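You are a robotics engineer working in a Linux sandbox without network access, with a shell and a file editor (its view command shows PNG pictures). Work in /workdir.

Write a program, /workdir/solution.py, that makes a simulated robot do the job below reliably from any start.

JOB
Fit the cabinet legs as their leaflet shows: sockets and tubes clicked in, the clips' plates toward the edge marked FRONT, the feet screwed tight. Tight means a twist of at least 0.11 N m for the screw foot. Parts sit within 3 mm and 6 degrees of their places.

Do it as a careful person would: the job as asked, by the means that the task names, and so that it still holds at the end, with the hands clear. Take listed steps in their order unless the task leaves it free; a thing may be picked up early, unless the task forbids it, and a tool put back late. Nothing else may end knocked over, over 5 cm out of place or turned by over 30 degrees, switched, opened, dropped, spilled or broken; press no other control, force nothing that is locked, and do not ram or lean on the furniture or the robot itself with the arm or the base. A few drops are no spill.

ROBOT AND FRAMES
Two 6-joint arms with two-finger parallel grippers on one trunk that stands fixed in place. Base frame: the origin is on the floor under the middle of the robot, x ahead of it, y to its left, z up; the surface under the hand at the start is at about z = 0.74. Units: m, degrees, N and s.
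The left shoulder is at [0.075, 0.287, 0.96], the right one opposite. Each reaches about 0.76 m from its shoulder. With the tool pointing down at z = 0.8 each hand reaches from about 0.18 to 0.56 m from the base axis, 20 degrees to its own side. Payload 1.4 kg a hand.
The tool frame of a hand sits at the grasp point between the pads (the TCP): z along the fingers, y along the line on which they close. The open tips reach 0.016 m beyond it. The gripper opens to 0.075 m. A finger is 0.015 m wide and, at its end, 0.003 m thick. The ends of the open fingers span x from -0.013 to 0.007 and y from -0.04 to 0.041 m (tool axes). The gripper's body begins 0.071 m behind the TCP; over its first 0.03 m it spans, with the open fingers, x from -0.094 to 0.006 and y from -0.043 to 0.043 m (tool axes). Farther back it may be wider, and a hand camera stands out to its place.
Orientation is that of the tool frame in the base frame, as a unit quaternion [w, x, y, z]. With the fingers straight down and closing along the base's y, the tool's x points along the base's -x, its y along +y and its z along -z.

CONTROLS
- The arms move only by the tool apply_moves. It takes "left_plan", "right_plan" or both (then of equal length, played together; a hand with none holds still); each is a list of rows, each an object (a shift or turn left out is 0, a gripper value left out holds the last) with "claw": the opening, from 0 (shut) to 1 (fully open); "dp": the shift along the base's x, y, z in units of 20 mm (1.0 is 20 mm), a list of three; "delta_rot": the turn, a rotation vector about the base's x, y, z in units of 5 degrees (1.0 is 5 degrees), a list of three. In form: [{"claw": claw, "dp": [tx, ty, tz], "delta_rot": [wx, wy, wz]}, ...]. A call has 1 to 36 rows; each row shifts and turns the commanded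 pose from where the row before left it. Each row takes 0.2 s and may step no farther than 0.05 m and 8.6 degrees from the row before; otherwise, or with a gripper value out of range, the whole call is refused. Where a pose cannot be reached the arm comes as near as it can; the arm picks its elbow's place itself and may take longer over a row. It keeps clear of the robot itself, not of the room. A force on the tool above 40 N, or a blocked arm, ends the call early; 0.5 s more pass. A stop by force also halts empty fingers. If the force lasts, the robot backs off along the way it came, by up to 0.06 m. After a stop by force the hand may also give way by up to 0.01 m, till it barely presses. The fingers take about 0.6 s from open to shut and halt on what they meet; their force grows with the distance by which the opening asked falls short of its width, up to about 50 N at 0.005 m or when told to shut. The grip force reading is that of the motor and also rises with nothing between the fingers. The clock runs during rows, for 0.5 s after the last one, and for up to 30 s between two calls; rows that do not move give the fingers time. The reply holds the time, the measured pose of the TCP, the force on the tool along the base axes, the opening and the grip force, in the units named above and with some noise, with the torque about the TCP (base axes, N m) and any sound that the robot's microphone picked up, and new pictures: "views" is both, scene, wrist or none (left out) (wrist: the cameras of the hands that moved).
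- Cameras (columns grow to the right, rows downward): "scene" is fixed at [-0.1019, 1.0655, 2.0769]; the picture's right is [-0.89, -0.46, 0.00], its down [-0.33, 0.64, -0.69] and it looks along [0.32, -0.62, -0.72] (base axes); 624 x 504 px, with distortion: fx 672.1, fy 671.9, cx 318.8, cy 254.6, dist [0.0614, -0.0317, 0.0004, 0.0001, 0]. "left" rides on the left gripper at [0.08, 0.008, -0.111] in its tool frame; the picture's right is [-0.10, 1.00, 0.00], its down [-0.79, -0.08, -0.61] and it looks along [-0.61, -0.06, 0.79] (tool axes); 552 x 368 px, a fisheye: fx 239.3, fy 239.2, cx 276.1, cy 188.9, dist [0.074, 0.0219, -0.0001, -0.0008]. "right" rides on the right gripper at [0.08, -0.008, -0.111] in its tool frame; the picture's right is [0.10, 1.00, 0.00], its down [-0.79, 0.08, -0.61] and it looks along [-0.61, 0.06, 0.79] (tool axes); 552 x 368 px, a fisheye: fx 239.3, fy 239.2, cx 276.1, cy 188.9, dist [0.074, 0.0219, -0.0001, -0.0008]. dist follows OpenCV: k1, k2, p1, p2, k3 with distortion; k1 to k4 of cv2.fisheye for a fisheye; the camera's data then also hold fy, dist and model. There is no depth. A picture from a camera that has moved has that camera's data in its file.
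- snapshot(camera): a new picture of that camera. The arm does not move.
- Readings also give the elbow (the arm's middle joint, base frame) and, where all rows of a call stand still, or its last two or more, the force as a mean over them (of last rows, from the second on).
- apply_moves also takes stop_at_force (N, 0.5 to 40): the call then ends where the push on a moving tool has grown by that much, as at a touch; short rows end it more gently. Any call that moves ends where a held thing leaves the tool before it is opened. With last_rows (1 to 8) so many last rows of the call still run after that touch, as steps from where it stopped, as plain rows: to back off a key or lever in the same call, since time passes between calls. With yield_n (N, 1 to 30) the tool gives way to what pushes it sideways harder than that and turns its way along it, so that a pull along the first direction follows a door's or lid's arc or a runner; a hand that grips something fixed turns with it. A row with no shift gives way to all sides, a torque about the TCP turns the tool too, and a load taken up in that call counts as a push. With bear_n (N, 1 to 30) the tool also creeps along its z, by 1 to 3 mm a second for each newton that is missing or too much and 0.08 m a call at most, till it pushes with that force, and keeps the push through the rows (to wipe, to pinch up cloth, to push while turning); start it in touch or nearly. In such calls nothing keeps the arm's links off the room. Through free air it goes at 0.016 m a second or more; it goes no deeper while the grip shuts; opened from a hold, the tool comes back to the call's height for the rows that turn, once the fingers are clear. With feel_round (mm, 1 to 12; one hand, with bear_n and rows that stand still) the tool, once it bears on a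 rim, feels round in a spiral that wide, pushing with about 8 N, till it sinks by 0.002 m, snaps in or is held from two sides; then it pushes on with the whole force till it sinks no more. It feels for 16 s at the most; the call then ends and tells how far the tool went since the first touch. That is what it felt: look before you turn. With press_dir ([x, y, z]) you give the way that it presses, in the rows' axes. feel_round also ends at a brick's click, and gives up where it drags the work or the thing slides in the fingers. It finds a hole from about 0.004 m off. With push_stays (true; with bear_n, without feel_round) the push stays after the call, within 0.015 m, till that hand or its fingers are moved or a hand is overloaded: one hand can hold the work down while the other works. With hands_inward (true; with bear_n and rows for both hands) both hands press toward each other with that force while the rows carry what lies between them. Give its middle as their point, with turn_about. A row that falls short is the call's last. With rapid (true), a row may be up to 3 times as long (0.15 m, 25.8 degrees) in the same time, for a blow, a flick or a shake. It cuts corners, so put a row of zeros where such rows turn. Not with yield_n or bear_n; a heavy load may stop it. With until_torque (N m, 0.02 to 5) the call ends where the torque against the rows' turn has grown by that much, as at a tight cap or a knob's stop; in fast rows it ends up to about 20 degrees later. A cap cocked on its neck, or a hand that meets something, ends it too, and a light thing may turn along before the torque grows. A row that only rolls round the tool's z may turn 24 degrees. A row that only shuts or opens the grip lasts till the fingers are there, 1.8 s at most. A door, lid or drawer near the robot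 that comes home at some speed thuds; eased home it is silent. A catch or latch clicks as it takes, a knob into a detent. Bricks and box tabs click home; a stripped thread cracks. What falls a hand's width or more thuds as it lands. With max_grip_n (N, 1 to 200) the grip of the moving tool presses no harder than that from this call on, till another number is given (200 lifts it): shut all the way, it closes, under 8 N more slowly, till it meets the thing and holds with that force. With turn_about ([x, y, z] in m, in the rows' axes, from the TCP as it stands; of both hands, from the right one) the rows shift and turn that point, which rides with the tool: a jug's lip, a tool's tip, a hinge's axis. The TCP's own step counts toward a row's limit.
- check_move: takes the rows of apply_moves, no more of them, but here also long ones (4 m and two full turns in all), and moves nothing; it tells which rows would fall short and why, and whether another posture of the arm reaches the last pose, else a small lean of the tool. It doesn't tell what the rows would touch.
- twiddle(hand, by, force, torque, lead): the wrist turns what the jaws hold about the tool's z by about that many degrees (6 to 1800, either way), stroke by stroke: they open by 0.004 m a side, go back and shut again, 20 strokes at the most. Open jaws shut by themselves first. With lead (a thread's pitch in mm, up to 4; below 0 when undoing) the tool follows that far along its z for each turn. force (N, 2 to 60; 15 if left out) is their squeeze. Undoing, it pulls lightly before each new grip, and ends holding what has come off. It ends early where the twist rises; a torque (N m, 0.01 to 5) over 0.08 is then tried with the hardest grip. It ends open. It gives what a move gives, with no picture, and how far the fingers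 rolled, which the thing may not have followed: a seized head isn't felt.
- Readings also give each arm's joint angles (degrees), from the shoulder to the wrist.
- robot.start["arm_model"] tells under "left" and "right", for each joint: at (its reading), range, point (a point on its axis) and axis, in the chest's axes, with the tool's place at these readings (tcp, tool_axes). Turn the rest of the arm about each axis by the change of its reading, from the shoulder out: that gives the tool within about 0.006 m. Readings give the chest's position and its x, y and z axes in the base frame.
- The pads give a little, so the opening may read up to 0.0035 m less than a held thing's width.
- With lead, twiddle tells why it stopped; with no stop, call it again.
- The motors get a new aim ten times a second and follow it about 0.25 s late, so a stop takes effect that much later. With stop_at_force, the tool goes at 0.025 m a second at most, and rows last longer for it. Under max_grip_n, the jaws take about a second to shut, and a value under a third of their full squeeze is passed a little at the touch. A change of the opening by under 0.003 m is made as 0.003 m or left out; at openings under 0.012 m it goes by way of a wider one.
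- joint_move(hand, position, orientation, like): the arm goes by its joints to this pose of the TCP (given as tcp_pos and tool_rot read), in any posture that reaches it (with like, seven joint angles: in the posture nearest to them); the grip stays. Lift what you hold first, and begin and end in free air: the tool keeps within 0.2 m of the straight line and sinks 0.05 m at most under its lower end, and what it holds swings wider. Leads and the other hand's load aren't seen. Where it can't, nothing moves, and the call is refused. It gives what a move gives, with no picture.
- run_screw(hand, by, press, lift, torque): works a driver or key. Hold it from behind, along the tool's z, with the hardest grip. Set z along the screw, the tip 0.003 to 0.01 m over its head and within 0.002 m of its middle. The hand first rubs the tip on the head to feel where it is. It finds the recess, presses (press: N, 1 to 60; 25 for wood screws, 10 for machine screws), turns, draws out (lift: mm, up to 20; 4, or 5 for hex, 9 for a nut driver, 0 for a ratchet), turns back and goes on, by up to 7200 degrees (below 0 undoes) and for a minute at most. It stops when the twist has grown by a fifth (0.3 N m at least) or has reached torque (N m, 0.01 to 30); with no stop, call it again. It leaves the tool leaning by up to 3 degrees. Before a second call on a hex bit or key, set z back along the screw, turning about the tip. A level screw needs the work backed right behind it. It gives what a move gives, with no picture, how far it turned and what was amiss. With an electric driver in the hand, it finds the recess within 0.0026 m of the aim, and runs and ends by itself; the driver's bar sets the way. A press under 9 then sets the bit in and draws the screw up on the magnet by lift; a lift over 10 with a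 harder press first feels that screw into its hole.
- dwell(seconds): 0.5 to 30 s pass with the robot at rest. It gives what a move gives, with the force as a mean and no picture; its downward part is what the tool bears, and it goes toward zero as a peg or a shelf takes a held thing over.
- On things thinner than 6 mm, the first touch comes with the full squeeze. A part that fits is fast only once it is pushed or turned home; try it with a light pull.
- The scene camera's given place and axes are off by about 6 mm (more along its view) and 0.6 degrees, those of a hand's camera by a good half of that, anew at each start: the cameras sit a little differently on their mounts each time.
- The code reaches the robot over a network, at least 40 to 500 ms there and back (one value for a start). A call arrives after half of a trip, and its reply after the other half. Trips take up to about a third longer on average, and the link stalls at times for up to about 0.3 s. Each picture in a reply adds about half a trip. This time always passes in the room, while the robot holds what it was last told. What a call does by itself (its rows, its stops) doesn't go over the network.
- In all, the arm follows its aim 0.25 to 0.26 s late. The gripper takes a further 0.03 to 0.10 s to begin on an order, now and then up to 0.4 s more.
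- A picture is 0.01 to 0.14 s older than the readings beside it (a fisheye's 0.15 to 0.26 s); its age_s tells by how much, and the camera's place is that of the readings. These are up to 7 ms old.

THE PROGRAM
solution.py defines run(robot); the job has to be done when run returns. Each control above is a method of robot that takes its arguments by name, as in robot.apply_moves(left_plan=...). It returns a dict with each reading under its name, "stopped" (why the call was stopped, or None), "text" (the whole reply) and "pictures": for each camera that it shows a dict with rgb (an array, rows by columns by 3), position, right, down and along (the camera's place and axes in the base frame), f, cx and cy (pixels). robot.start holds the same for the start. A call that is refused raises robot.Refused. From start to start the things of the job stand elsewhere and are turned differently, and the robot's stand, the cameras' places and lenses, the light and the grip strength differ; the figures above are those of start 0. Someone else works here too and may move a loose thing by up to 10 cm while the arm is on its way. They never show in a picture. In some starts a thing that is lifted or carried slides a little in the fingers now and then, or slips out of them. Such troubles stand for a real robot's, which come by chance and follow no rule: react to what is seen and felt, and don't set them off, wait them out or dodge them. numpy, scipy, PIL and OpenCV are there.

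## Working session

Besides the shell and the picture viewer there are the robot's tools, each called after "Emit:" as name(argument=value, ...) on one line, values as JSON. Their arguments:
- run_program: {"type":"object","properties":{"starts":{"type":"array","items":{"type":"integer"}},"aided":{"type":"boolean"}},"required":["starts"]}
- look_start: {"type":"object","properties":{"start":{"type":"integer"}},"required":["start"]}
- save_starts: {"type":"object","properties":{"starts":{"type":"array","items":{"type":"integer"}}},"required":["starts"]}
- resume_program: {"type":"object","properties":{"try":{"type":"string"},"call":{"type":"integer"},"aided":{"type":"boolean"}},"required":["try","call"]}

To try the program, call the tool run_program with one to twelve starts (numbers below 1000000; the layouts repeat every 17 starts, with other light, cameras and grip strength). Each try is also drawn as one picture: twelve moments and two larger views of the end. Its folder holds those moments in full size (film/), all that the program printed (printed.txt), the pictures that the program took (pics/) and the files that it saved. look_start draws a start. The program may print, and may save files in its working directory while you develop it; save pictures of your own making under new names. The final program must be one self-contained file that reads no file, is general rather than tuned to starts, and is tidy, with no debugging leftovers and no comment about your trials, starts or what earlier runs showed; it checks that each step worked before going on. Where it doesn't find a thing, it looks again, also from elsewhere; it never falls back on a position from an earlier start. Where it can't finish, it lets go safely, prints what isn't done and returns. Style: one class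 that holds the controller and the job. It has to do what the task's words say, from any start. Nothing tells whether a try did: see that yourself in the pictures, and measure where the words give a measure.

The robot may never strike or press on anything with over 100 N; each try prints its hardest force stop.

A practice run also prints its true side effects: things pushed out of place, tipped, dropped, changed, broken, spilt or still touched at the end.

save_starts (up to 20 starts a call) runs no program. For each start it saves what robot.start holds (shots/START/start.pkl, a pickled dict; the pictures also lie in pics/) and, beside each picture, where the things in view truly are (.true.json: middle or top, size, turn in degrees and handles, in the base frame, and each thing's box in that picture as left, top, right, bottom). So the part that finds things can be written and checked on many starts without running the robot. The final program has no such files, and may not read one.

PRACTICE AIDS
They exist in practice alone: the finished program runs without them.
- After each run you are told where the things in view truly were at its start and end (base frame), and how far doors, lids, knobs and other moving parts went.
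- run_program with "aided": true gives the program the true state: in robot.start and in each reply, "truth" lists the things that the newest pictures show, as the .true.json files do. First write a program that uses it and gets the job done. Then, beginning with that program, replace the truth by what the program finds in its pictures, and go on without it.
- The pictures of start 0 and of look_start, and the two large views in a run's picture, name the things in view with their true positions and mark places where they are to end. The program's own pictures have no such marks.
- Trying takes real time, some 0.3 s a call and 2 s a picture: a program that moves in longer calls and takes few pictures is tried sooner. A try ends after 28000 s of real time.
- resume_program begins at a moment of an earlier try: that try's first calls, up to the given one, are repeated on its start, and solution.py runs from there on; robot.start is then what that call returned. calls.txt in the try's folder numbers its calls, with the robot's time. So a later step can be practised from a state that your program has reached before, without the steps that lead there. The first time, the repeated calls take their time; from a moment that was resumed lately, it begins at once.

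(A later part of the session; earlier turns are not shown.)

View /workdir/pics/scenes0.png

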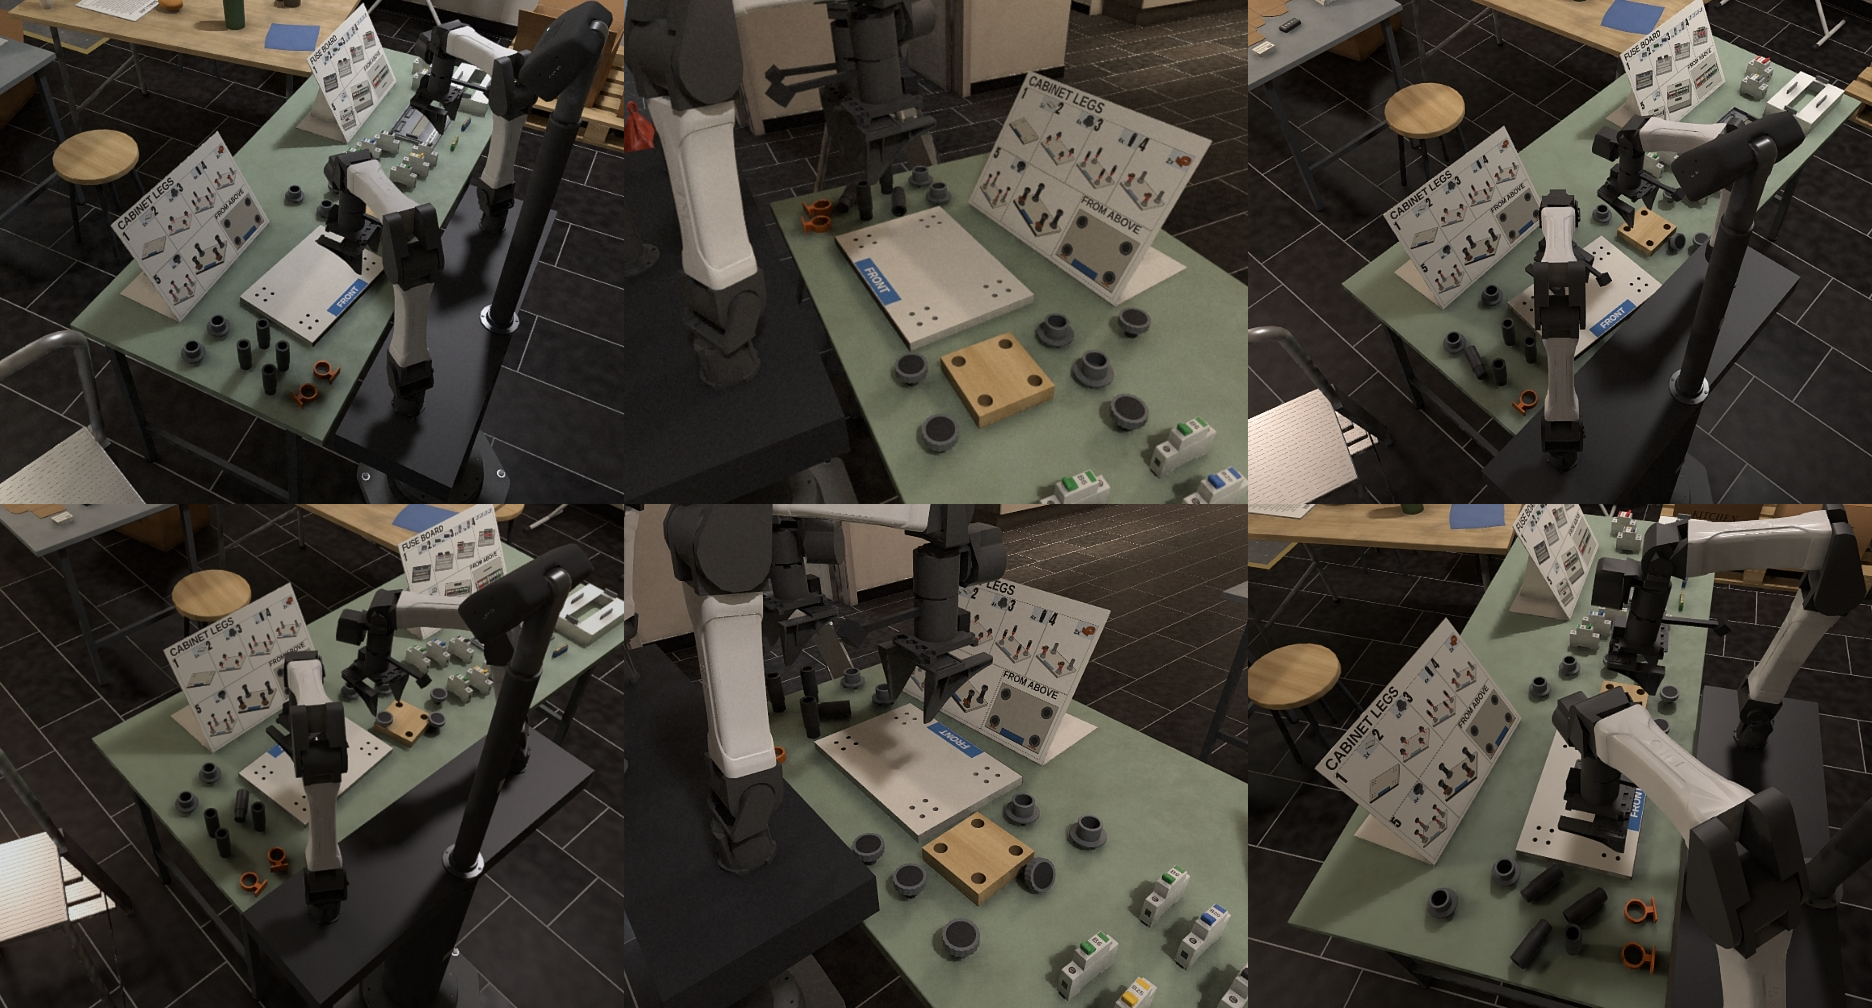

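View /workdir/pics/scenes1.png

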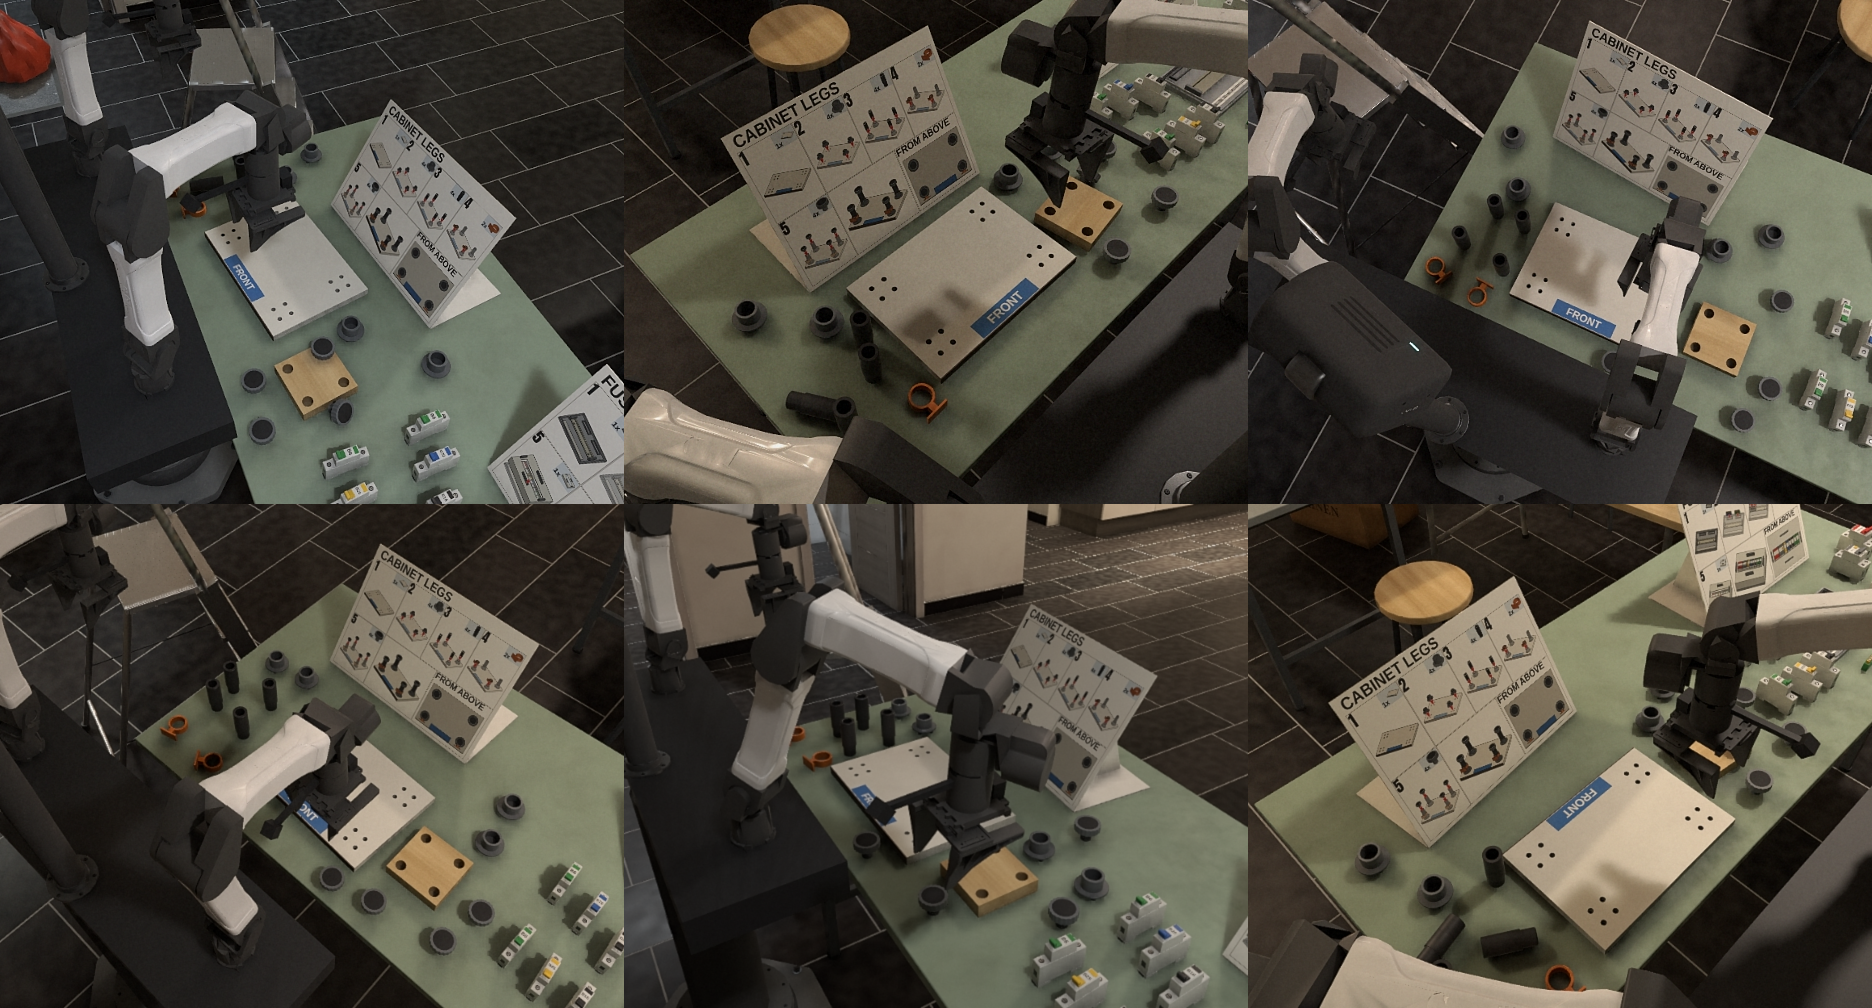

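View /workdir/pics/scenes2.png

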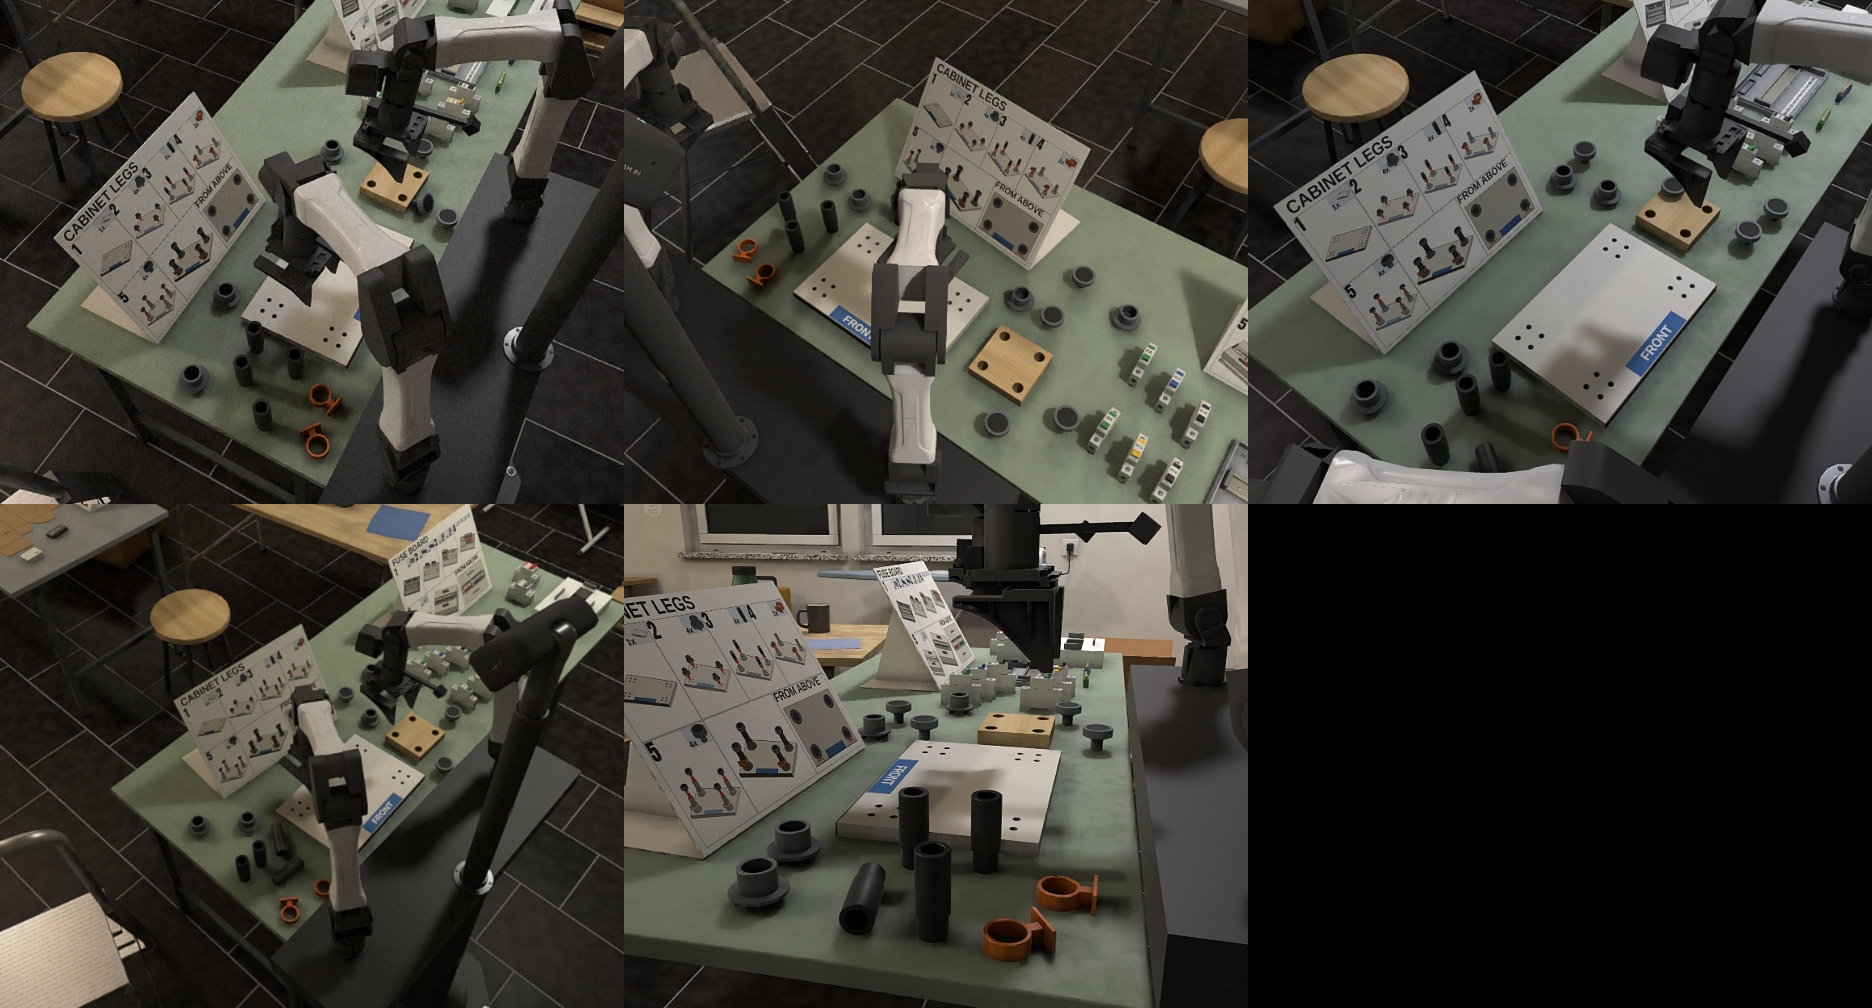

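```bash
cd /workdir; cat > tab.py <<'E'
import json,pickle
for i in range(17):
    s=pickle.load(open(f'shots/{i}/start.pkl','rb'))
    seen={}
    for c in ['scene','left','right']:
        for t in json.load(open(f'shots/{i}/pics/000_{c}.true.json'))['things']:
            seen[(t['name'],tuple(t['centre']))]=t
    print('==',i,'L',s['left_tcp_pos'],'R',s['right_tcp_pos'],'chest',s['chest position'], s['arm_model']['left']['point'][0], s['arm_model']['right']['point'][0])
    last=None
    for k in sorted(seen):
        t=seen[k]
        if 'breaker' in t['name']: continue
        extra={a:b for a,b in t.items() if a not in('name','centre','size','yaw','tilt','foot_top_z','box')}
        if t['name']!=last: print('\n  ' if last else '  ',t['name'],t['size'],end=' ')
        last=t['name']
        print([round(x*1000) for x in t['centre']],int(t['yaw']),('TILT%d'%t['tilt'] if t['tilt'] else ''),extra or '',end='; ')
    print()
E
python3 tab.py; python3 -c "
import cv2
im=cv2.imread('shots/7/pics/000_scene.png')[20:300,90:370]
a=cv2.resize(im,None,fx=4,fy=4,interpolation=cv2.INTER_CUBIC)
cv2.imwrite('pics/leaf0.png',a)
im=cv2.imread('shots/16/pics/000_scene.png')[170:480,0:560]
a=cv2.resize(im,None,fx=3,fy=3,interpolation=cv2.INTER_CUBIC)
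cv2.imwrite('pics/leaf1.png',a)
"
```

```text
== 0 L [0.2575, 0.0898, 1.0017] R [0.2626, -0.4573, 1.0173] chest [-0.0001, 0.0001, 0.96] [0.06, 0.3, -0.0409] [0.06, -0.3, -0.0409]
   cabinet floor panel [0.34, 0.238, 0.018] [422, -1, 749] -101  ; 
   leg socket [0.058, 0.058, 0.038] [521, -259, 759] 128  ; [568, 247, 759] -81  ; [580, 339, 759] -115  ; [634, -274, 759] -96  ; 
   leg tube [0.032, 0.032, 0.085] [368, 341, 782] -71  ; [373, 271, 782] -88  ; [445, 237, 782] -73  ; [454, 308, 782] -85  ; 
   plinth clip [0.042, 0.057, 0.022] [277, 241, 751] -96  ; [289, 318, 751] 157  ; 
   screw foot [0.048, 0.048, 0.038] [278, -299, 759] -65  ; [418, -415, 759] 55  ; [537, -353, 759] 65  ; [549, -438, 759] -87  ; 
== 1 L [0.3251, 0.085, 0.9594] R [0.2911, -0.164, 1.0241] chest [-0.0001, 0.0001, 0.9599] [0.06, 0.3, -0.0409] [0.06, -0.3, -0.0409]
   cabinet floor panel [0.34, 0.238, 0.018] [417, -89, 749] -87  ; 
   leg socket [0.058, 0.058, 0.038] [527, -341, 759] -64  ; [530, -432, 759] -87  ; [544, 226, 759] -81  ; [548, 137, 759] -78  ; 
   leg tube [0.032, 0.032, 0.085] [361, 210, 756] -124 TILT90 ; [378, 139, 782] -76  ; [458, 151, 756] 69 TILT90 ; [458, 224, 782] -116  ; 
   plinth clip [0.042, 0.057, 0.022] [274, 149, 751] -97  ; [295, 212, 751] -85  ; 
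   screw foot [0.048, 0.048, 0.038] [277, -442, 759] -87  ; [287, -324, 759] 110  ; [514, -521, 759] -59  ; [639, -388, 759] -161  ; 
   thick pine block [0.12, 0.12, 0.027] [395, -380, 753] -90  ; 
== 2 L [0.2738, 0.0211, 0.9595] R [0.2972, -0.2605, 0.9588] chest [-0.0001, -0.0001, 0.9601] [0.06, 0.3, -0.0409] [0.06, -0.3, -0.0409]
   cabinet floor panel [0.34, 0.238, 0.018] [329, -97, 749] -97  ; 
   leg socket [0.058, 0.058, 0.038] [480, -345, 759] -74  ; [483, 230, 759] -112  ; [515, 68, 759] -87  ; [526, -509, 759] 123  ; 
   leg tube [0.032, 0.032, 0.085] [313, 133, 782] -85  ; [325, 225, 782] -90  ; [388, 132, 782] -72  ; [400, 235, 756] 159 TILT90 ; 
   plinth clip [0.042, 0.057, 0.022] [224, 127, 751] -93  ; [240, 226, 751] 179  ; 
   screw foot [0.048, 0.048, 0.038] [203, -440, 759] -152  ; [262, -400, 757] 17 TILT59 ; [371, -528, 759] 133  ; [524, -250, 759] -79  ; 
   thick pine block [0.12, 0.12, 0.027] [345, -380, 753] -90  ; 
== 3 L [0.315, 0.1087, 0.9605] R [0.3156, -0.1096, 0.9946] chest [-0.0, 0.0001, 0.9601] [0.06, 0.3, -0.0409] [0.06, -0.3, -0.0409]
   cabinet floor panel [0.34, 0.238, 0.018] [439, -5, 749] 96  ; 
   leg socket [0.058, 0.058, 0.038] [528, -339, 759] -80  ; [545, 330, 759] -48  ; [578, -254, 759] -75  ; [585, 233, 759] -91  ; 
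   leg tube [0.032, 0.032, 0.085] [369, 340, 782] -87  ; [376, 233, 782] -73  ; [432, 327, 782] -75  ; [447, 234, 756] 138 TILT90 ; 
   plinth clip [0.042, 0.057, 0.022] [260, 343, 751] -76  ; [273, 259, 751] -118  ; 
   screw foot [0.048, 0.048, 0.038] [329, -343, 760] 49 TILT6 ; [392, -420, 759] 3  ; [420, -231, 766] -77  ; [642, -386, 759] 179  ; 
   thick pine block [0.12, 0.12, 0.027] [390, -279, 753] -77  ; 
== 4 L [0.2727, 0.0204, 0.9608] R [0.3183, -0.3011, 0.9846] chest [-0.0, -0.0001, 0.96] [0.06, 0.3, -0.0409] [0.06, -0.3, -0.0409]
   cabinet floor panel [0.34, 0.238, 0.018] [423, -157, 749] 90  ; 
   leg socket [0.058, 0.058, 0.038] [476, -388, 759] -82  ; [502, 191, 759] -58  ; [516, 79, 759] 157  ; [517, -491, 759] -70  ; 
   leg tube [0.032, 0.032, 0.085] [316, 198, 782] -98  ; [325, 58, 782] -106  ; [389, 181, 782] -96  ; [393, 104, 756] 151 TILT90 ; 
   plinth clip [0.042, 0.057, 0.022] [220, 31, 751] -91  ; [247, 178, 751] -69  ; 
   screw foot [0.048, 0.048, 0.038] [223, -310, 759] 146  ; [228, -517, 759] -95  ; [234, -400, 759] -167  ; [388, -496, 757] 173 TILT59 ; 
   thick pine block [0.12, 0.12, 0.027] [350, -415, 753] -87  ; 
== 5 L [0.2739, 0.0154, 0.9594] R [0.2775, -0.2836, 1.0043] chest [-0.0, 0.0001, 0.96] [0.06, 0.3, -0.0409] [0.06, -0.3, -0.0409]
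   cabinet floor panel [0.34, 0.238, 0.018] [364, -150, 749] -90  ; 
   leg socket [0.058, 0.058, 0.038] [488, 67, 759] -87  ; [507, -532, 759] -51  ; [563, -437, 759] 89  ; [585, 153, 759] -133  ; 
   leg tube [0.032, 0.032, 0.085] [321, 96, 756] -131 TILT90 ; [328, 170, 782] -91  ; [399, 183, 756] -113 TILT90 ; [412, 74, 756] 53 TILT90 ; 
   plinth clip [0.042, 0.057, 0.022] [213, 158, 751] -88  ; [221, 79, 751] -73  ; 
   screw foot [0.048, 0.048, 0.038] [234, -477, 759] 97  ; [243, -362, 759] -5  ; [305, -550, 759] -92  ; [399, -567, 759] -38  ; 
   thick pine block [0.12, 0.12, 0.027] [345, -430, 753] -90  ; 
== 6 L [0.2787, 0.4355, 1.0055] R [0.2883, -0.1688, 1.0161] chest [0.0001, 0.0002, 0.9602] [0.06, 0.3, -0.0409] [0.06, -0.3, -0.0409]
   cabinet floor panel [0.34, 0.238, 0.018] [394, -55, 749] -82  ; 
   leg socket [0.058, 0.058, 0.038] [456, -285, 759] 90  ; [502, 202, 759] -89  ; [577, -428, 759] 143  ; [597, 260, 759] -98  ; 
   leg tube [0.032, 0.032, 0.085] [307, 255, 756] 168 TILT90 ; [396, 230, 782] -104  ; [399, 163, 782] -88  ; [411, 310, 782] -78  ; 
   plinth clip [0.042, 0.057, 0.022] [220, 289, 751] -25  ; [254, 189, 751] -100  ; 
   screw foot [0.048, 0.048, 0.038] [209, -430, 759] -47  ; [228, -328, 759] -123  ; [355, -441, 757] -82 TILT59 ; [378, -317, 766] -83  ; 
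   thick pine block [0.12, 0.12, 0.027] [343, -362, 753] -83  ; 
== 7 L [0.2877, 0.4219, 0.9587] R [0.3352, -0.2086, 0.987] chest [0.0001, 0.0001, 0.96] [0.06, 0.3, -0.0409] [0.06, -0.3, -0.0409]
   cabinet floor panel [0.34, 0.238, 0.018] [445, -97, 749] -90  ; 
   leg socket [0.058, 0.058, 0.038] [537, 137, 759] -93  ; [538, -445, 759] -154  ; [543, -324, 759] -77  ; [637, 222, 759] -115  ; 
   leg tube [0.032, 0.032, 0.085] [372, 223, 782] -95  ; [413, 142, 782] -84  ; [432, 241, 756] 32 TILT90 ; [467, 113, 782] -72  ; 
   plinth clip [0.042, 0.057, 0.022] [282, 230, 751] -65  ; [322, 114, 751] -88  ; 
   screw foot [0.048, 0.048, 0.038] [281, -319, 759] 97  ; [292, -487, 759] -34  ; [433, -429, 757] 169 TILT59 ; [452, -510, 759] -117  ; 
   thick pine block [0.12, 0.12, 0.027] [390, -354, 753] -82  ; 
== 8 L [0.2954, 0.4018, 0.9586] R [0.3012, -0.2556, 0.9589] chest [0.0002, 0.0001, 0.9601] [0.06, 0.3, -0.0409] [0.06, -0.3, -0.0409]
   cabinet floor panel [0.34, 0.238, 0.018] [364, -150, 749] -90  ; 
   leg socket [0.058, 0.058, 0.038] [477, 112, 759] -70  ; [532, -360, 759] -86  ; [590, 181, 759] -108  ; [611, -453, 759] 121  ; 
   leg tube [0.032, 0.032, 0.085] [290, 58, 782] -84  ; [310, 165, 782] -65  ; [400, 59, 782] -54  ; [407, 130, 782] -82  ; 
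   plinth clip [0.042, 0.057, 0.022] [219, 82, 751] 86  ; [231, 191, 751] -26  ; 
   screw foot [0.048, 0.048, 0.038] [202, -245, 759] 19  ; [206, -530, 759] 26  ; [288, -558, 759] 59  ; [474, -520, 759] -97  ; 
   thick pine block [0.12, 0.12, 0.027] [345, -430, 753] -90  ; 
== 9 L [0.2978, 0.3968, 0.9927] R [0.2755, -0.2805, 0.9826] chest [0.0002, -0.0002, 0.9599] [0.06, 0.3, -0.0409] [0.06, -0.3, -0.0409]
   cabinet floor panel [0.34, 0.238, 0.018] [473, -165, 749] -94  ; 
   leg socket [0.058, 0.058, 0.038] [570, -486, 759] 110  ; [625, 167, 759] 164  ; [637, 80, 759] -168  ; [668, -471, 759] -167  ; 
   leg tube [0.032, 0.032, 0.085] [426, 78, 782] -93  ; [440, 180, 782] -104  ; [502, 190, 782] -120  ; [526, 89, 782] -83  ; 
   plinth clip [0.042, 0.057, 0.022] [322, 75, 751] -144  ; [336, 201, 751] -78  ; 
   screw foot [0.048, 0.048, 0.038] [292, -311, 759] 42  ; [311, -400, 759] 28  ; [338, -539, 759] 95  ; [429, -559, 759] -146  ; 
   thick pine block [0.12, 0.12, 0.027] [445, -430, 753] -90  ; 
== 10 L [0.3093, 0.3681, 0.9579] R [0.2144, -0.6141, 0.9595] chest [-0.0001, -0.0001, 0.9602] [0.06, 0.3, -0.0409] [0.06, -0.3, -0.0409]
   cabinet floor panel [0.34, 0.238, 0.018] [414, -200, 749] -90  ; 
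   leg socket [0.058, 0.058, 0.038] [516, -464, 759] -161  ; [532, -585, 759] -74  ; [540, 121, 759] -76  ; [556, 25, 759] -16  ; 
   leg tube [0.032, 0.032, 0.085] [362, 19, 782] -92  ; [375, 107, 782] -96  ; [437, 108, 782] -122  ; [456, 12, 782] -60  ; 
   plinth clip [0.042, 0.057, 0.022] [278, 147, 751] -68  ; [290, 17, 751] -81  ; 
   screw foot [0.048, 0.048, 0.038] [247, -312, 759] -96  ; [279, -492, 759] 66  ; [441, -620, 759] -89  ; [616, -476, 759] 6  ; 
== 11 L [0.2754, 0.4398, 1.0089] R [0.3059, -0.1347, 0.9604] chest [-0.0, 0.0, 0.96] [0.06, 0.3, -0.0409] [0.06, -0.3, -0.0409]
   cabinet floor panel [0.34, 0.238, 0.018] [425, -60, 749] 90  ; 
   leg socket [0.058, 0.058, 0.038] [570, -311, 759] -87  ; [570, 231, 759] -77  ; [612, -403, 759] -25  ; [693, 268, 759] -139  ; 
   leg tube [0.032, 0.032, 0.085] [420, 203, 756] -122 TILT90 ; [431, 314, 782] -100  ; [495, 278, 756] 103 TILT90 ; [520, 144, 782] -95  ; 
   plinth clip [0.042, 0.057, 0.022] [317, 190, 751] -96  ; [339, 258, 751] -74  ; 
   screw foot [0.048, 0.048, 0.038] [321, -320, 759] 133  ; [342, -468, 759] -96  ; [397, -362, 766] -97  ; [467, -481, 759] -85  ; 
   thick pine block [0.12, 0.12, 0.027] [442, -328, 753] -97  ; 
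== 12 L [0.3087, 0.1269, 0.9855] R [0.2826, -0.1773, 1.0156] chest [0.0001, -0.0001, 0.96] [0.06, 0.3, -0.0409] [0.06, -0.3, -0.0409]
   cabinet floor panel [0.34, 0.238, 0.018] [361, -33, 749] -90  ; 
   leg socket [0.058, 0.058, 0.038] [489, 293, 759] -107  ; [524, -357, 759] -90  ; [529, -161, 759] -179  ; [531, 108, 759] -84  ; 
   leg tube [0.032, 0.032, 0.085] [324, 190, 782] -73  ; [327, 305, 782] -85  ; [402, 248, 782] -107  ; [419, 178, 782] -107  ; 
   plinth clip [0.042, 0.057, 0.022] [225, 293, 751] 52  ; [253, 212, 751] -103  ; 
   screw foot [0.048, 0.048, 0.038] [200, -283, 759] 12  ; [270, -305, 757] 155 TILT59 ; [330, -455, 759] -131  ; [449, -447, 759] 8  ; 
   thick pine block [0.12, 0.12, 0.027] [349, -335, 753] -93  ; 
== 13 L [0.2611, 0.4573, 1.0125] R [0.312, -0.1155, 0.9601] chest [-0.0001, -0.0001, 0.9601] [0.06, 0.3, -0.0409] [0.06, -0.3, -0.0409]
   cabinet floor panel [0.34, 0.238, 0.018] [384, 11, 749] -91  ; 
   leg socket [0.058, 0.058, 0.038] [536, -217, 759] -74  ; [551, 235, 759] -91  ; [580, 336, 759] -99  ; [625, -418, 759] 155  ; 
   leg tube [0.032, 0.032, 0.085] [370, 263, 782] -55  ; [421, 335, 782] -70  ; [457, 239, 782] -72  ; [564, 128, 782] -57  ; 
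   plinth clip [0.042, 0.057, 0.022] [270, 270, 751] -84  ; [297, 349, 751] -66  ; 
   screw foot [0.048, 0.048, 0.038] [270, -328, 759] 169  ; [353, -426, 759] 122  ; [528, -295, 759] -98  ; [653, -299, 759] 108  ; 
   thick pine block [0.12, 0.12, 0.027] [395, -280, 753] -90  ; 
== 14 L [0.2833, 0.4231, 0.9565] R [0.3122, -0.2422, 1.0134] chest [-0.0001, 0.0, 0.96] [0.06, 0.3, -0.0409] [0.06, -0.3, -0.0409]
   cabinet floor panel [0.34, 0.238, 0.018] [392, -113, 749] -92  ; 
   leg socket [0.058, 0.058, 0.038] [550, 115, 759] -68  ; [555, -353, 759] -51  ; [607, 243, 759] -96  ; [651, -334, 759] -76  ; 
   leg tube [0.032, 0.032, 0.085] [372, 222, 756] -32 TILT90 ; [454, 245, 782] -81  ; [457, 98, 782] -81  ; [469, 159, 782] -121  ; 
   plinth clip [0.042, 0.057, 0.022] [251, 202, 751] 95  ; [312, 112, 751] -78  ; 
   screw foot [0.048, 0.048, 0.038] [260, -503, 759] -55  ; [276, -414, 759] 137  ; [447, -427, 766] -92  ; [655, -415, 759] 172  ; 
   thick pine block [0.12, 0.12, 0.027] [409, -385, 753] -92  ; 
== 15 L [0.3245, 0.0793, 0.9595] R [0.3287, -0.2189, 0.9592] chest [-0.0001, 0.0001, 0.9601] [0.06, 0.3, -0.0409] [0.06, -0.3, -0.0409]
   cabinet floor panel [0.34, 0.238, 0.018] [351, -59, 749] -87  ; 
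   leg socket [0.058, 0.058, 0.038] [483, -301, 759] -80  ; [491, 186, 759] -94  ; [578, 278, 759] -96  ; [600, -447, 759] 108  ; 
   leg tube [0.032, 0.032, 0.085] [317, 224, 756] 87 TILT90 ; [388, 245, 782] -81  ; [389, 300, 782] -93  ; [396, 172, 756] -35 TILT90 ; 
   plinth clip [0.042, 0.057, 0.022] [217, 197, 751] -94  ; [243, 295, 751] 47  ; 
   screw foot [0.048, 0.048, 0.038] [219, -290, 759] 131  ; [310, -461, 759] -171  ; [495, -427, 759] 20  ; [590, -317, 759] -96  ; 
   thick pine block [0.12, 0.12, 0.027] [345, -330, 753] -90  ; 
== 16 L [0.2675, 0.0641, 0.9601] R [0.337, -0.2067, 0.9604] chest [-0.0002, 0.0001, 0.96] [0.06, 0.3, -0.0409] [0.06, -0.3, -0.0409]
   cabinet floor panel [0.34, 0.238, 0.018] [382, -50, 749] 90  ; 
   leg socket [0.058, 0.058, 0.038] [479, -476, 759] -86  ; [518, 273, 759] -102  ; [525, 182, 759] -67  ; [588, -275, 759] -99  ; 
   leg tube [0.032, 0.032, 0.085] [316, 160, 782] -79  ; [340, 293, 782] -71  ; [392, 169, 782] -89  ; [412, 268, 756] -80 TILT90 ; 
   plinth clip [0.042, 0.057, 0.022] [228, 206, 751] -91  ; [267, 292, 751] -58  ; 
   screw foot [0.048, 0.048, 0.038] [209, -293, 759] 35  ; [265, -437, 759] -73  ; [500, -282, 759] -27  ; [576, -378, 759] -171  ; 
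   thick pine block [0.12, 0.12, 0.027] [345, -330, 753] -90  ; 
```

View /workdir/pics/leaf0.png

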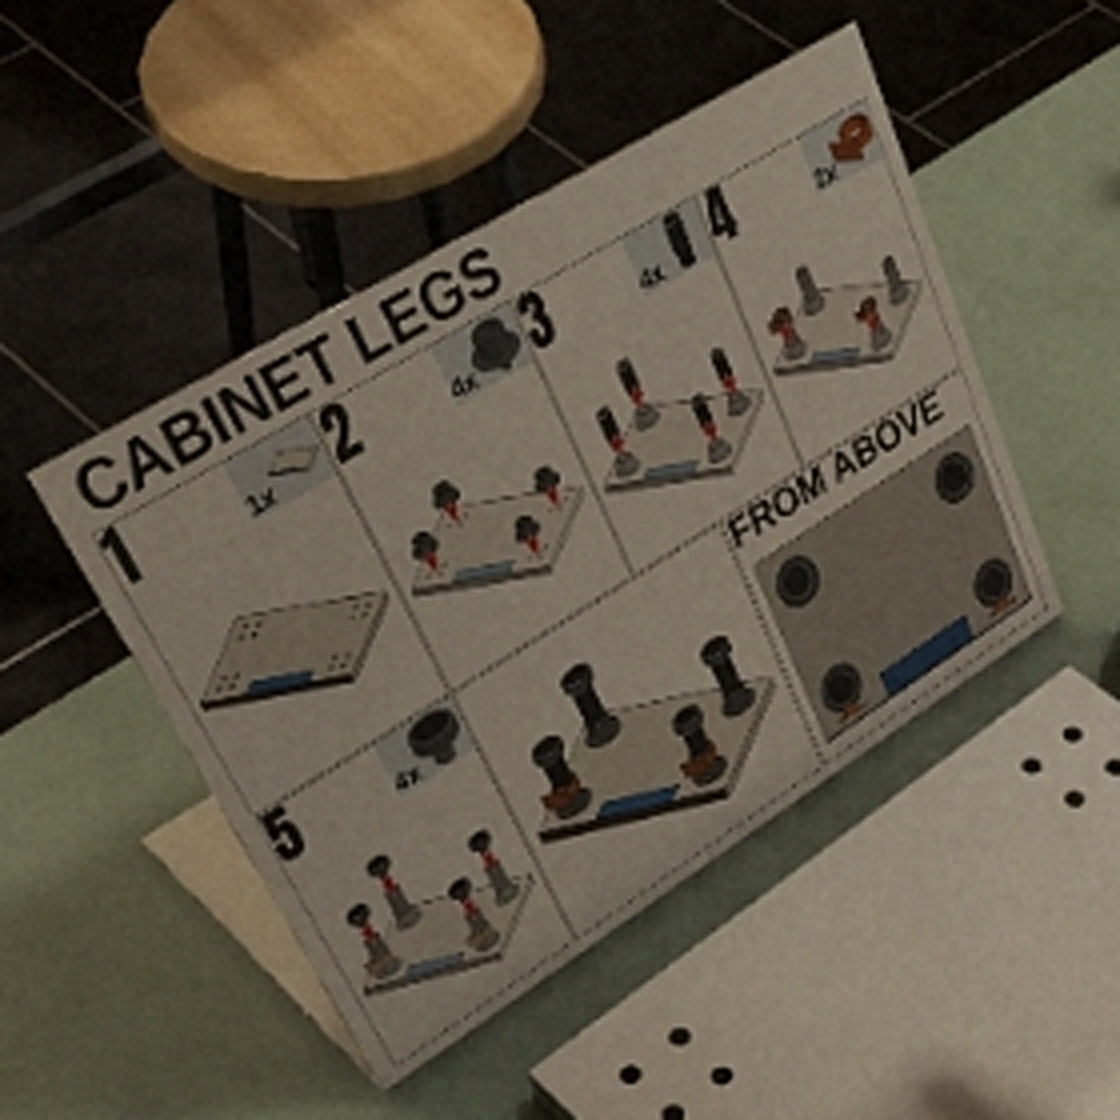

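View /workdir/pics/leaf1.png

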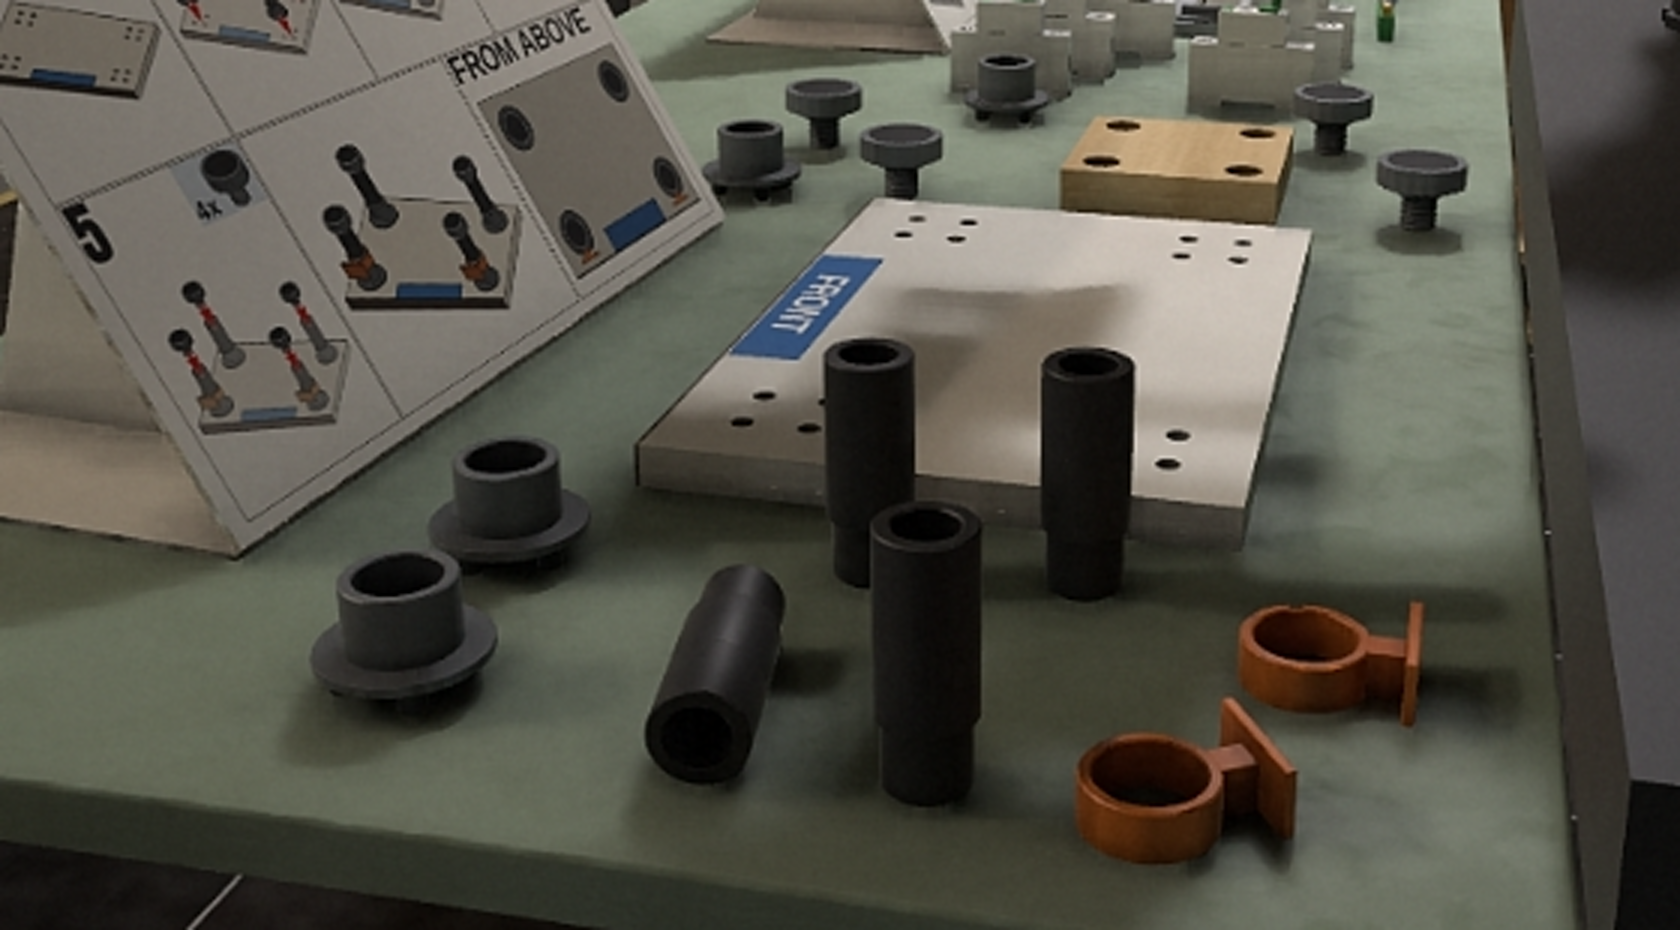

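```bash
cd /workdir; cat > kin.py <<'E'
import numpy as np, pickle
from scipy.spatial.transform import Rotation as Rot
def rv(v): return Rot.from_rotvec(v).as_matrix()
def quat2R(q): return Rot.from_quat([q[1],q[2],q[3],q[0]]).as_matrix()
def fk(m,q):
    R=np.eye(3);t=np.zeros(3);pts=[];axs=[]
    for i in range(7):
        a=np.array(m['axis'][i]);p=np.array(m['point'][i])
        pts.append(R@p+t);axs.append(R@a)
        if not a.any(): continue
        Ri=rv(a/np.linalg.norm(a)*np.radians(q[i]-m['at'][i]))
        t=t+R@(p-Ri@p);R=R@Ri
    return R@np.array(m['tcp'])+t+[0,0,.96],R@np.array(m['tool_axes']).T,np.array(pts)+[0,0,.96],np.array(axs)
if __name__=='__main__':
    np.set_printoptions(precision=4,suppress=True,linewidth=150)
    S=[pickle.load(open(f'shots/{i}/start.pkl','rb')) for i in range(17)]
    for h in('left','right'):
        for i in (0,5,10):
            p,R,pts,axs=fk(S[i]['arm_model'][h],[0,0,0,90,90,90,0])
            print(h,i,p,R.round(3).tolist())
        print(pts,axs)
        m=S[0]['arm_model'][h]
        print(np.array([fk(m,s[h+'_joint angles'])[0]-s[h+'_tcp_pos'] for s in S]).std(0))
        for s in S[:8]:
            c=s['pictures'][h];R=quat2R(s[h+'_tool_rot'])
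            print(R.T@(c['position']-s[h+'_tcp_pos']),R.T@c['right'],R.T@c['along'],c['f'],c['cx'],c['cy'],c['dist'],c['rgb'].shape)
    for s in S: c=s['pictures']['scene'];print(c['position'],c['f'],c['dist'])
E
python3 kin.py
```

```text
left 0 [0.281  0.3    1.0437] [[-1.0, -0.0, -0.0], [0.0, 1.0, -0.0], [0.0, -0.0, -1.0]]
left 5 [0.281  0.3    1.0437] [[-1.0, -0.0, 0.0], [0.0, 1.0, 0.0], [-0.0, 0.0, -1.0]]
left 10 [0.2811 0.3    1.0437] [[-1.0, -0.0, 0.0], [-0.0, 1.0, 0.0], [-0.0, 0.0, -1.0]]
[[0.06   0.3    0.9191]
 [0.08   0.3    0.96  ]
 [0.08   0.3    0.96  ]
 [0.08   0.3    1.224 ]
 [0.325  0.3    1.284 ]
 [0.3646 0.3    1.2101]
 [0.325  0.3    1.1747]] [[ 0.      0.     -1.    ]
 [-0.0001  1.      0.    ]
 [ 0.      0.      0.    ]
 [-0.0001  1.      0.    ]
 [-0.0001  1.      0.    ]
 [ 1.      0.0001 -0.    ]
 [-0.     -0.      1.    ]]
[0.0001 0.0002 0.0002]
[ 0.0808  0.0085 -0.1113] [-0.0973  0.9953  0.0018] [-0.6102 -0.061   0.7899] 239.3 276.1 188.9 [ 0.074   0.0219 -0.0001 -0.0008] (368, 552, 3)
[ 0.0804  0.0085 -0.1109] [-0.0989  0.9951  0.0002] [-0.6108 -0.061   0.7894] 239.3 276.1 188.9 [ 0.074   0.0219 -0.0001 -0.0008] (368, 552, 3)
[ 0.081   0.0075 -0.1112] [-0.0988  0.995   0.0012] [-0.6092 -0.0615  0.7906] 239.3 276.1 188.9 [ 0.074   0.0219 -0.0001 -0.0008] (368, 552, 3)
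[ 0.0811  0.0077 -0.1114] [-0.0986  0.9951  0.0008] [-0.61   -0.0611  0.7901] 239.3 276.1 188.9 [ 0.074   0.0219 -0.0001 -0.0008] (368, 552, 3)
[ 0.0806  0.0074 -0.1111] [-0.098   0.9953  0.0004] [-0.6074 -0.0602  0.7921] 239.3 276.1 188.9 [ 0.074   0.0219 -0.0001 -0.0008] (368, 552, 3)
[ 0.08    0.0083 -0.1113] [-0.0987  0.9951 -0.0017] [-0.611  -0.0591  0.7894] 239.3 276.1 188.9 [ 0.074   0.0219 -0.0001 -0.0008] (368, 552, 3)
[ 0.0801  0.0078 -0.1111] [-0.0967  0.9953  0.0019] [-0.6092 -0.0607  0.7907] 239.3 276.1 188.9 [ 0.074   0.0219 -0.0001 -0.0008] (368, 552, 3)
[ 0.0804  0.0072 -0.1112] [-0.0965  0.9953  0.0009] [-0.6087 -0.0598  0.7913] 239.3 276.1 188.9 [ 0.074   0.0219 -0.0001 -0.0008] (368, 552, 3)
right 0 [ 0.281  -0.3     1.0437] [[-1.0, 0.0, 0.0], [0.0, 1.0, -0.0], [-0.0, -0.0, -1.0]]
right 5 [ 0.281  -0.3     1.0437] [[-1.0, -0.0, 0.0], [-0.0, 1.0, 0.0], [-0.0, 0.0, -1.0]]
right 10 [ 0.281  -0.3     1.0437] [[-1.0, 0.0, 0.0], [0.0, 1.0, 0.0], [-0.0, 0.0, -1.0]]
[[ 0.06   -0.3     0.9191]
 [ 0.0801 -0.3     0.96  ]
 [ 0.0801 -0.3     0.96  ]
 [ 0.08   -0.3     1.2239]
 [ 0.325  -0.3     1.284 ]
 [ 0.3645 -0.3001  1.21  ]
 [ 0.325  -0.3     1.1747]] [[ 0.      0.      1.    ]
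 [-0.      1.      0.    ]
 [ 0.      0.      0.    ]
 [-0.      1.      0.    ]
 [-0.      1.      0.    ]
 [-1.      0.0001  0.    ]
 [ 0.      0.0001 -1.    ]]
[0.0002 0.0002 0.0002]
[ 0.0808 -0.0086 -0.1105] [0.0967 0.9953 0.0017] [-0.6103  0.058   0.7902] 239.3 276.1 188.9 [ 0.074   0.0219 -0.0001 -0.0008] (368, 552, 3)
[ 0.0813 -0.0083 -0.1109] [ 0.0971  0.9952 -0.0015] [-0.6089  0.0606  0.7909] 239.3 276.1 188.9 [ 0.074   0.0219 -0.0001 -0.0008] (368, 552, 3)
[ 0.0795 -0.0084 -0.1107] [0.0973 0.9952 0.0019] [-0.6098  0.0581  0.7906] 239.3 276.1 188.9 [ 0.074   0.0219 -0.0001 -0.0008] (368, 552, 3)
[ 0.0795 -0.0087 -0.1108] [ 0.0972  0.9953 -0.0007] [-0.609   0.0601  0.7909] 239.3 276.1 188.9 [ 0.074   0.0219 -0.0001 -0.0008] (368, 552, 3)
[ 0.0771 -0.0075 -0.1076] [0.0989 0.995  0.0003] [-0.6073  0.0602  0.7921] 239.3 276.1 188.9 [ 0.074   0.0219 -0.0001 -0.0008] (368, 552, 3)
[ 0.0812 -0.0071 -0.1105] [0.0961 0.9954 0.0004] [-0.6117  0.0588  0.789 ] 239.3 276.1 188.9 [ 0.074   0.0219 -0.0001 -0.0008] (368, 552, 3)
[ 0.0805 -0.0071 -0.1109] [0.099  0.9951 0.0031] [-0.6083  0.0581  0.7916] 239.3 276.1 188.9 [ 0.074   0.0219 -0.0001 -0.0008] (368, 552, 3)
[ 0.0772 -0.0078 -0.1083] [ 0.0961  0.9953 -0.0007] [-0.6089  0.0595  0.7911] 239.3 276.1 188.9 [ 0.074   0.0219 -0.0001 -0.0008] (368, 552, 3)
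[-0.1019  1.0655  2.0769] 672.1 [ 0.0614 -0.0317  0.0004  0.0001  0.    ]
[ 0.0941 -0.8575  1.3782] 558.2 [ 0.0614 -0.0317  0.0004  0.0001  0.    ]
[-0.3113  0.7064  2.2084] 672.1 [ 0.0614 -0.0317  0.0004  0.0001  0.    ]
[-0.4314  0.7557  2.1011] 672.1 [ 0.0614 -0.0317  0.0004  0.0001  0.    ]
[-0.0446 -0.82    1.3471] 531.9 [ 0.0614 -0.0317  0.0004  0.0001  0.    ]
[0.2693 0.4012 1.631 ] 469.0 [ 0.0614 -0.0317  0.0004  0.0001  0.    ]
[ 0.114  -0.914   1.8365] 615.7 [ 0.0614 -0.0317  0.0004  0.0001  0.    ]
[0.0253 0.3699 1.6765] 622.8 [ 0.0614 -0.0317  0.0004  0.0001  0.    ]
[-0.0213 -0.2525  2.1804] 672.1 [ 0.0614 -0.0317  0.0004  0.0001  0.    ]
[-0.1291 -0.6511  1.965 ] 672.1 [ 0.0614 -0.0317  0.0004  0.0001  0.    ]
[-0.1125 -1.1758  1.5461] 672.1 [ 0.0614 -0.0317  0.0004  0.0001  0.    ]
[0.0668 0.4284 1.6749] 623.9 [ 0.0614 -0.0317  0.0004  0.0001  0.    ]
[0.0476 0.6473 1.9101] 645.3 [ 0.0614 -0.0317  0.0004  0.0001  0.    ]
[-0.1916 -0.5336  1.9498] 672.1 [ 0.0614 -0.0317  0.0004  0.0001  0.    ]
[0.0917 0.4493 1.6946] 641.9 [ 0.0614 -0.0317  0.0004  0.0001  0.    ]
[-0.2919  0.7724  2.2049] 672.1 [ 0.0614 -0.0317  0.0004  0.0001  0.    ]
[0.2131 0.7838 1.0805] 672.1 [ 0.0614 -0.0317  0.0004  0.0001  0.    ]
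```

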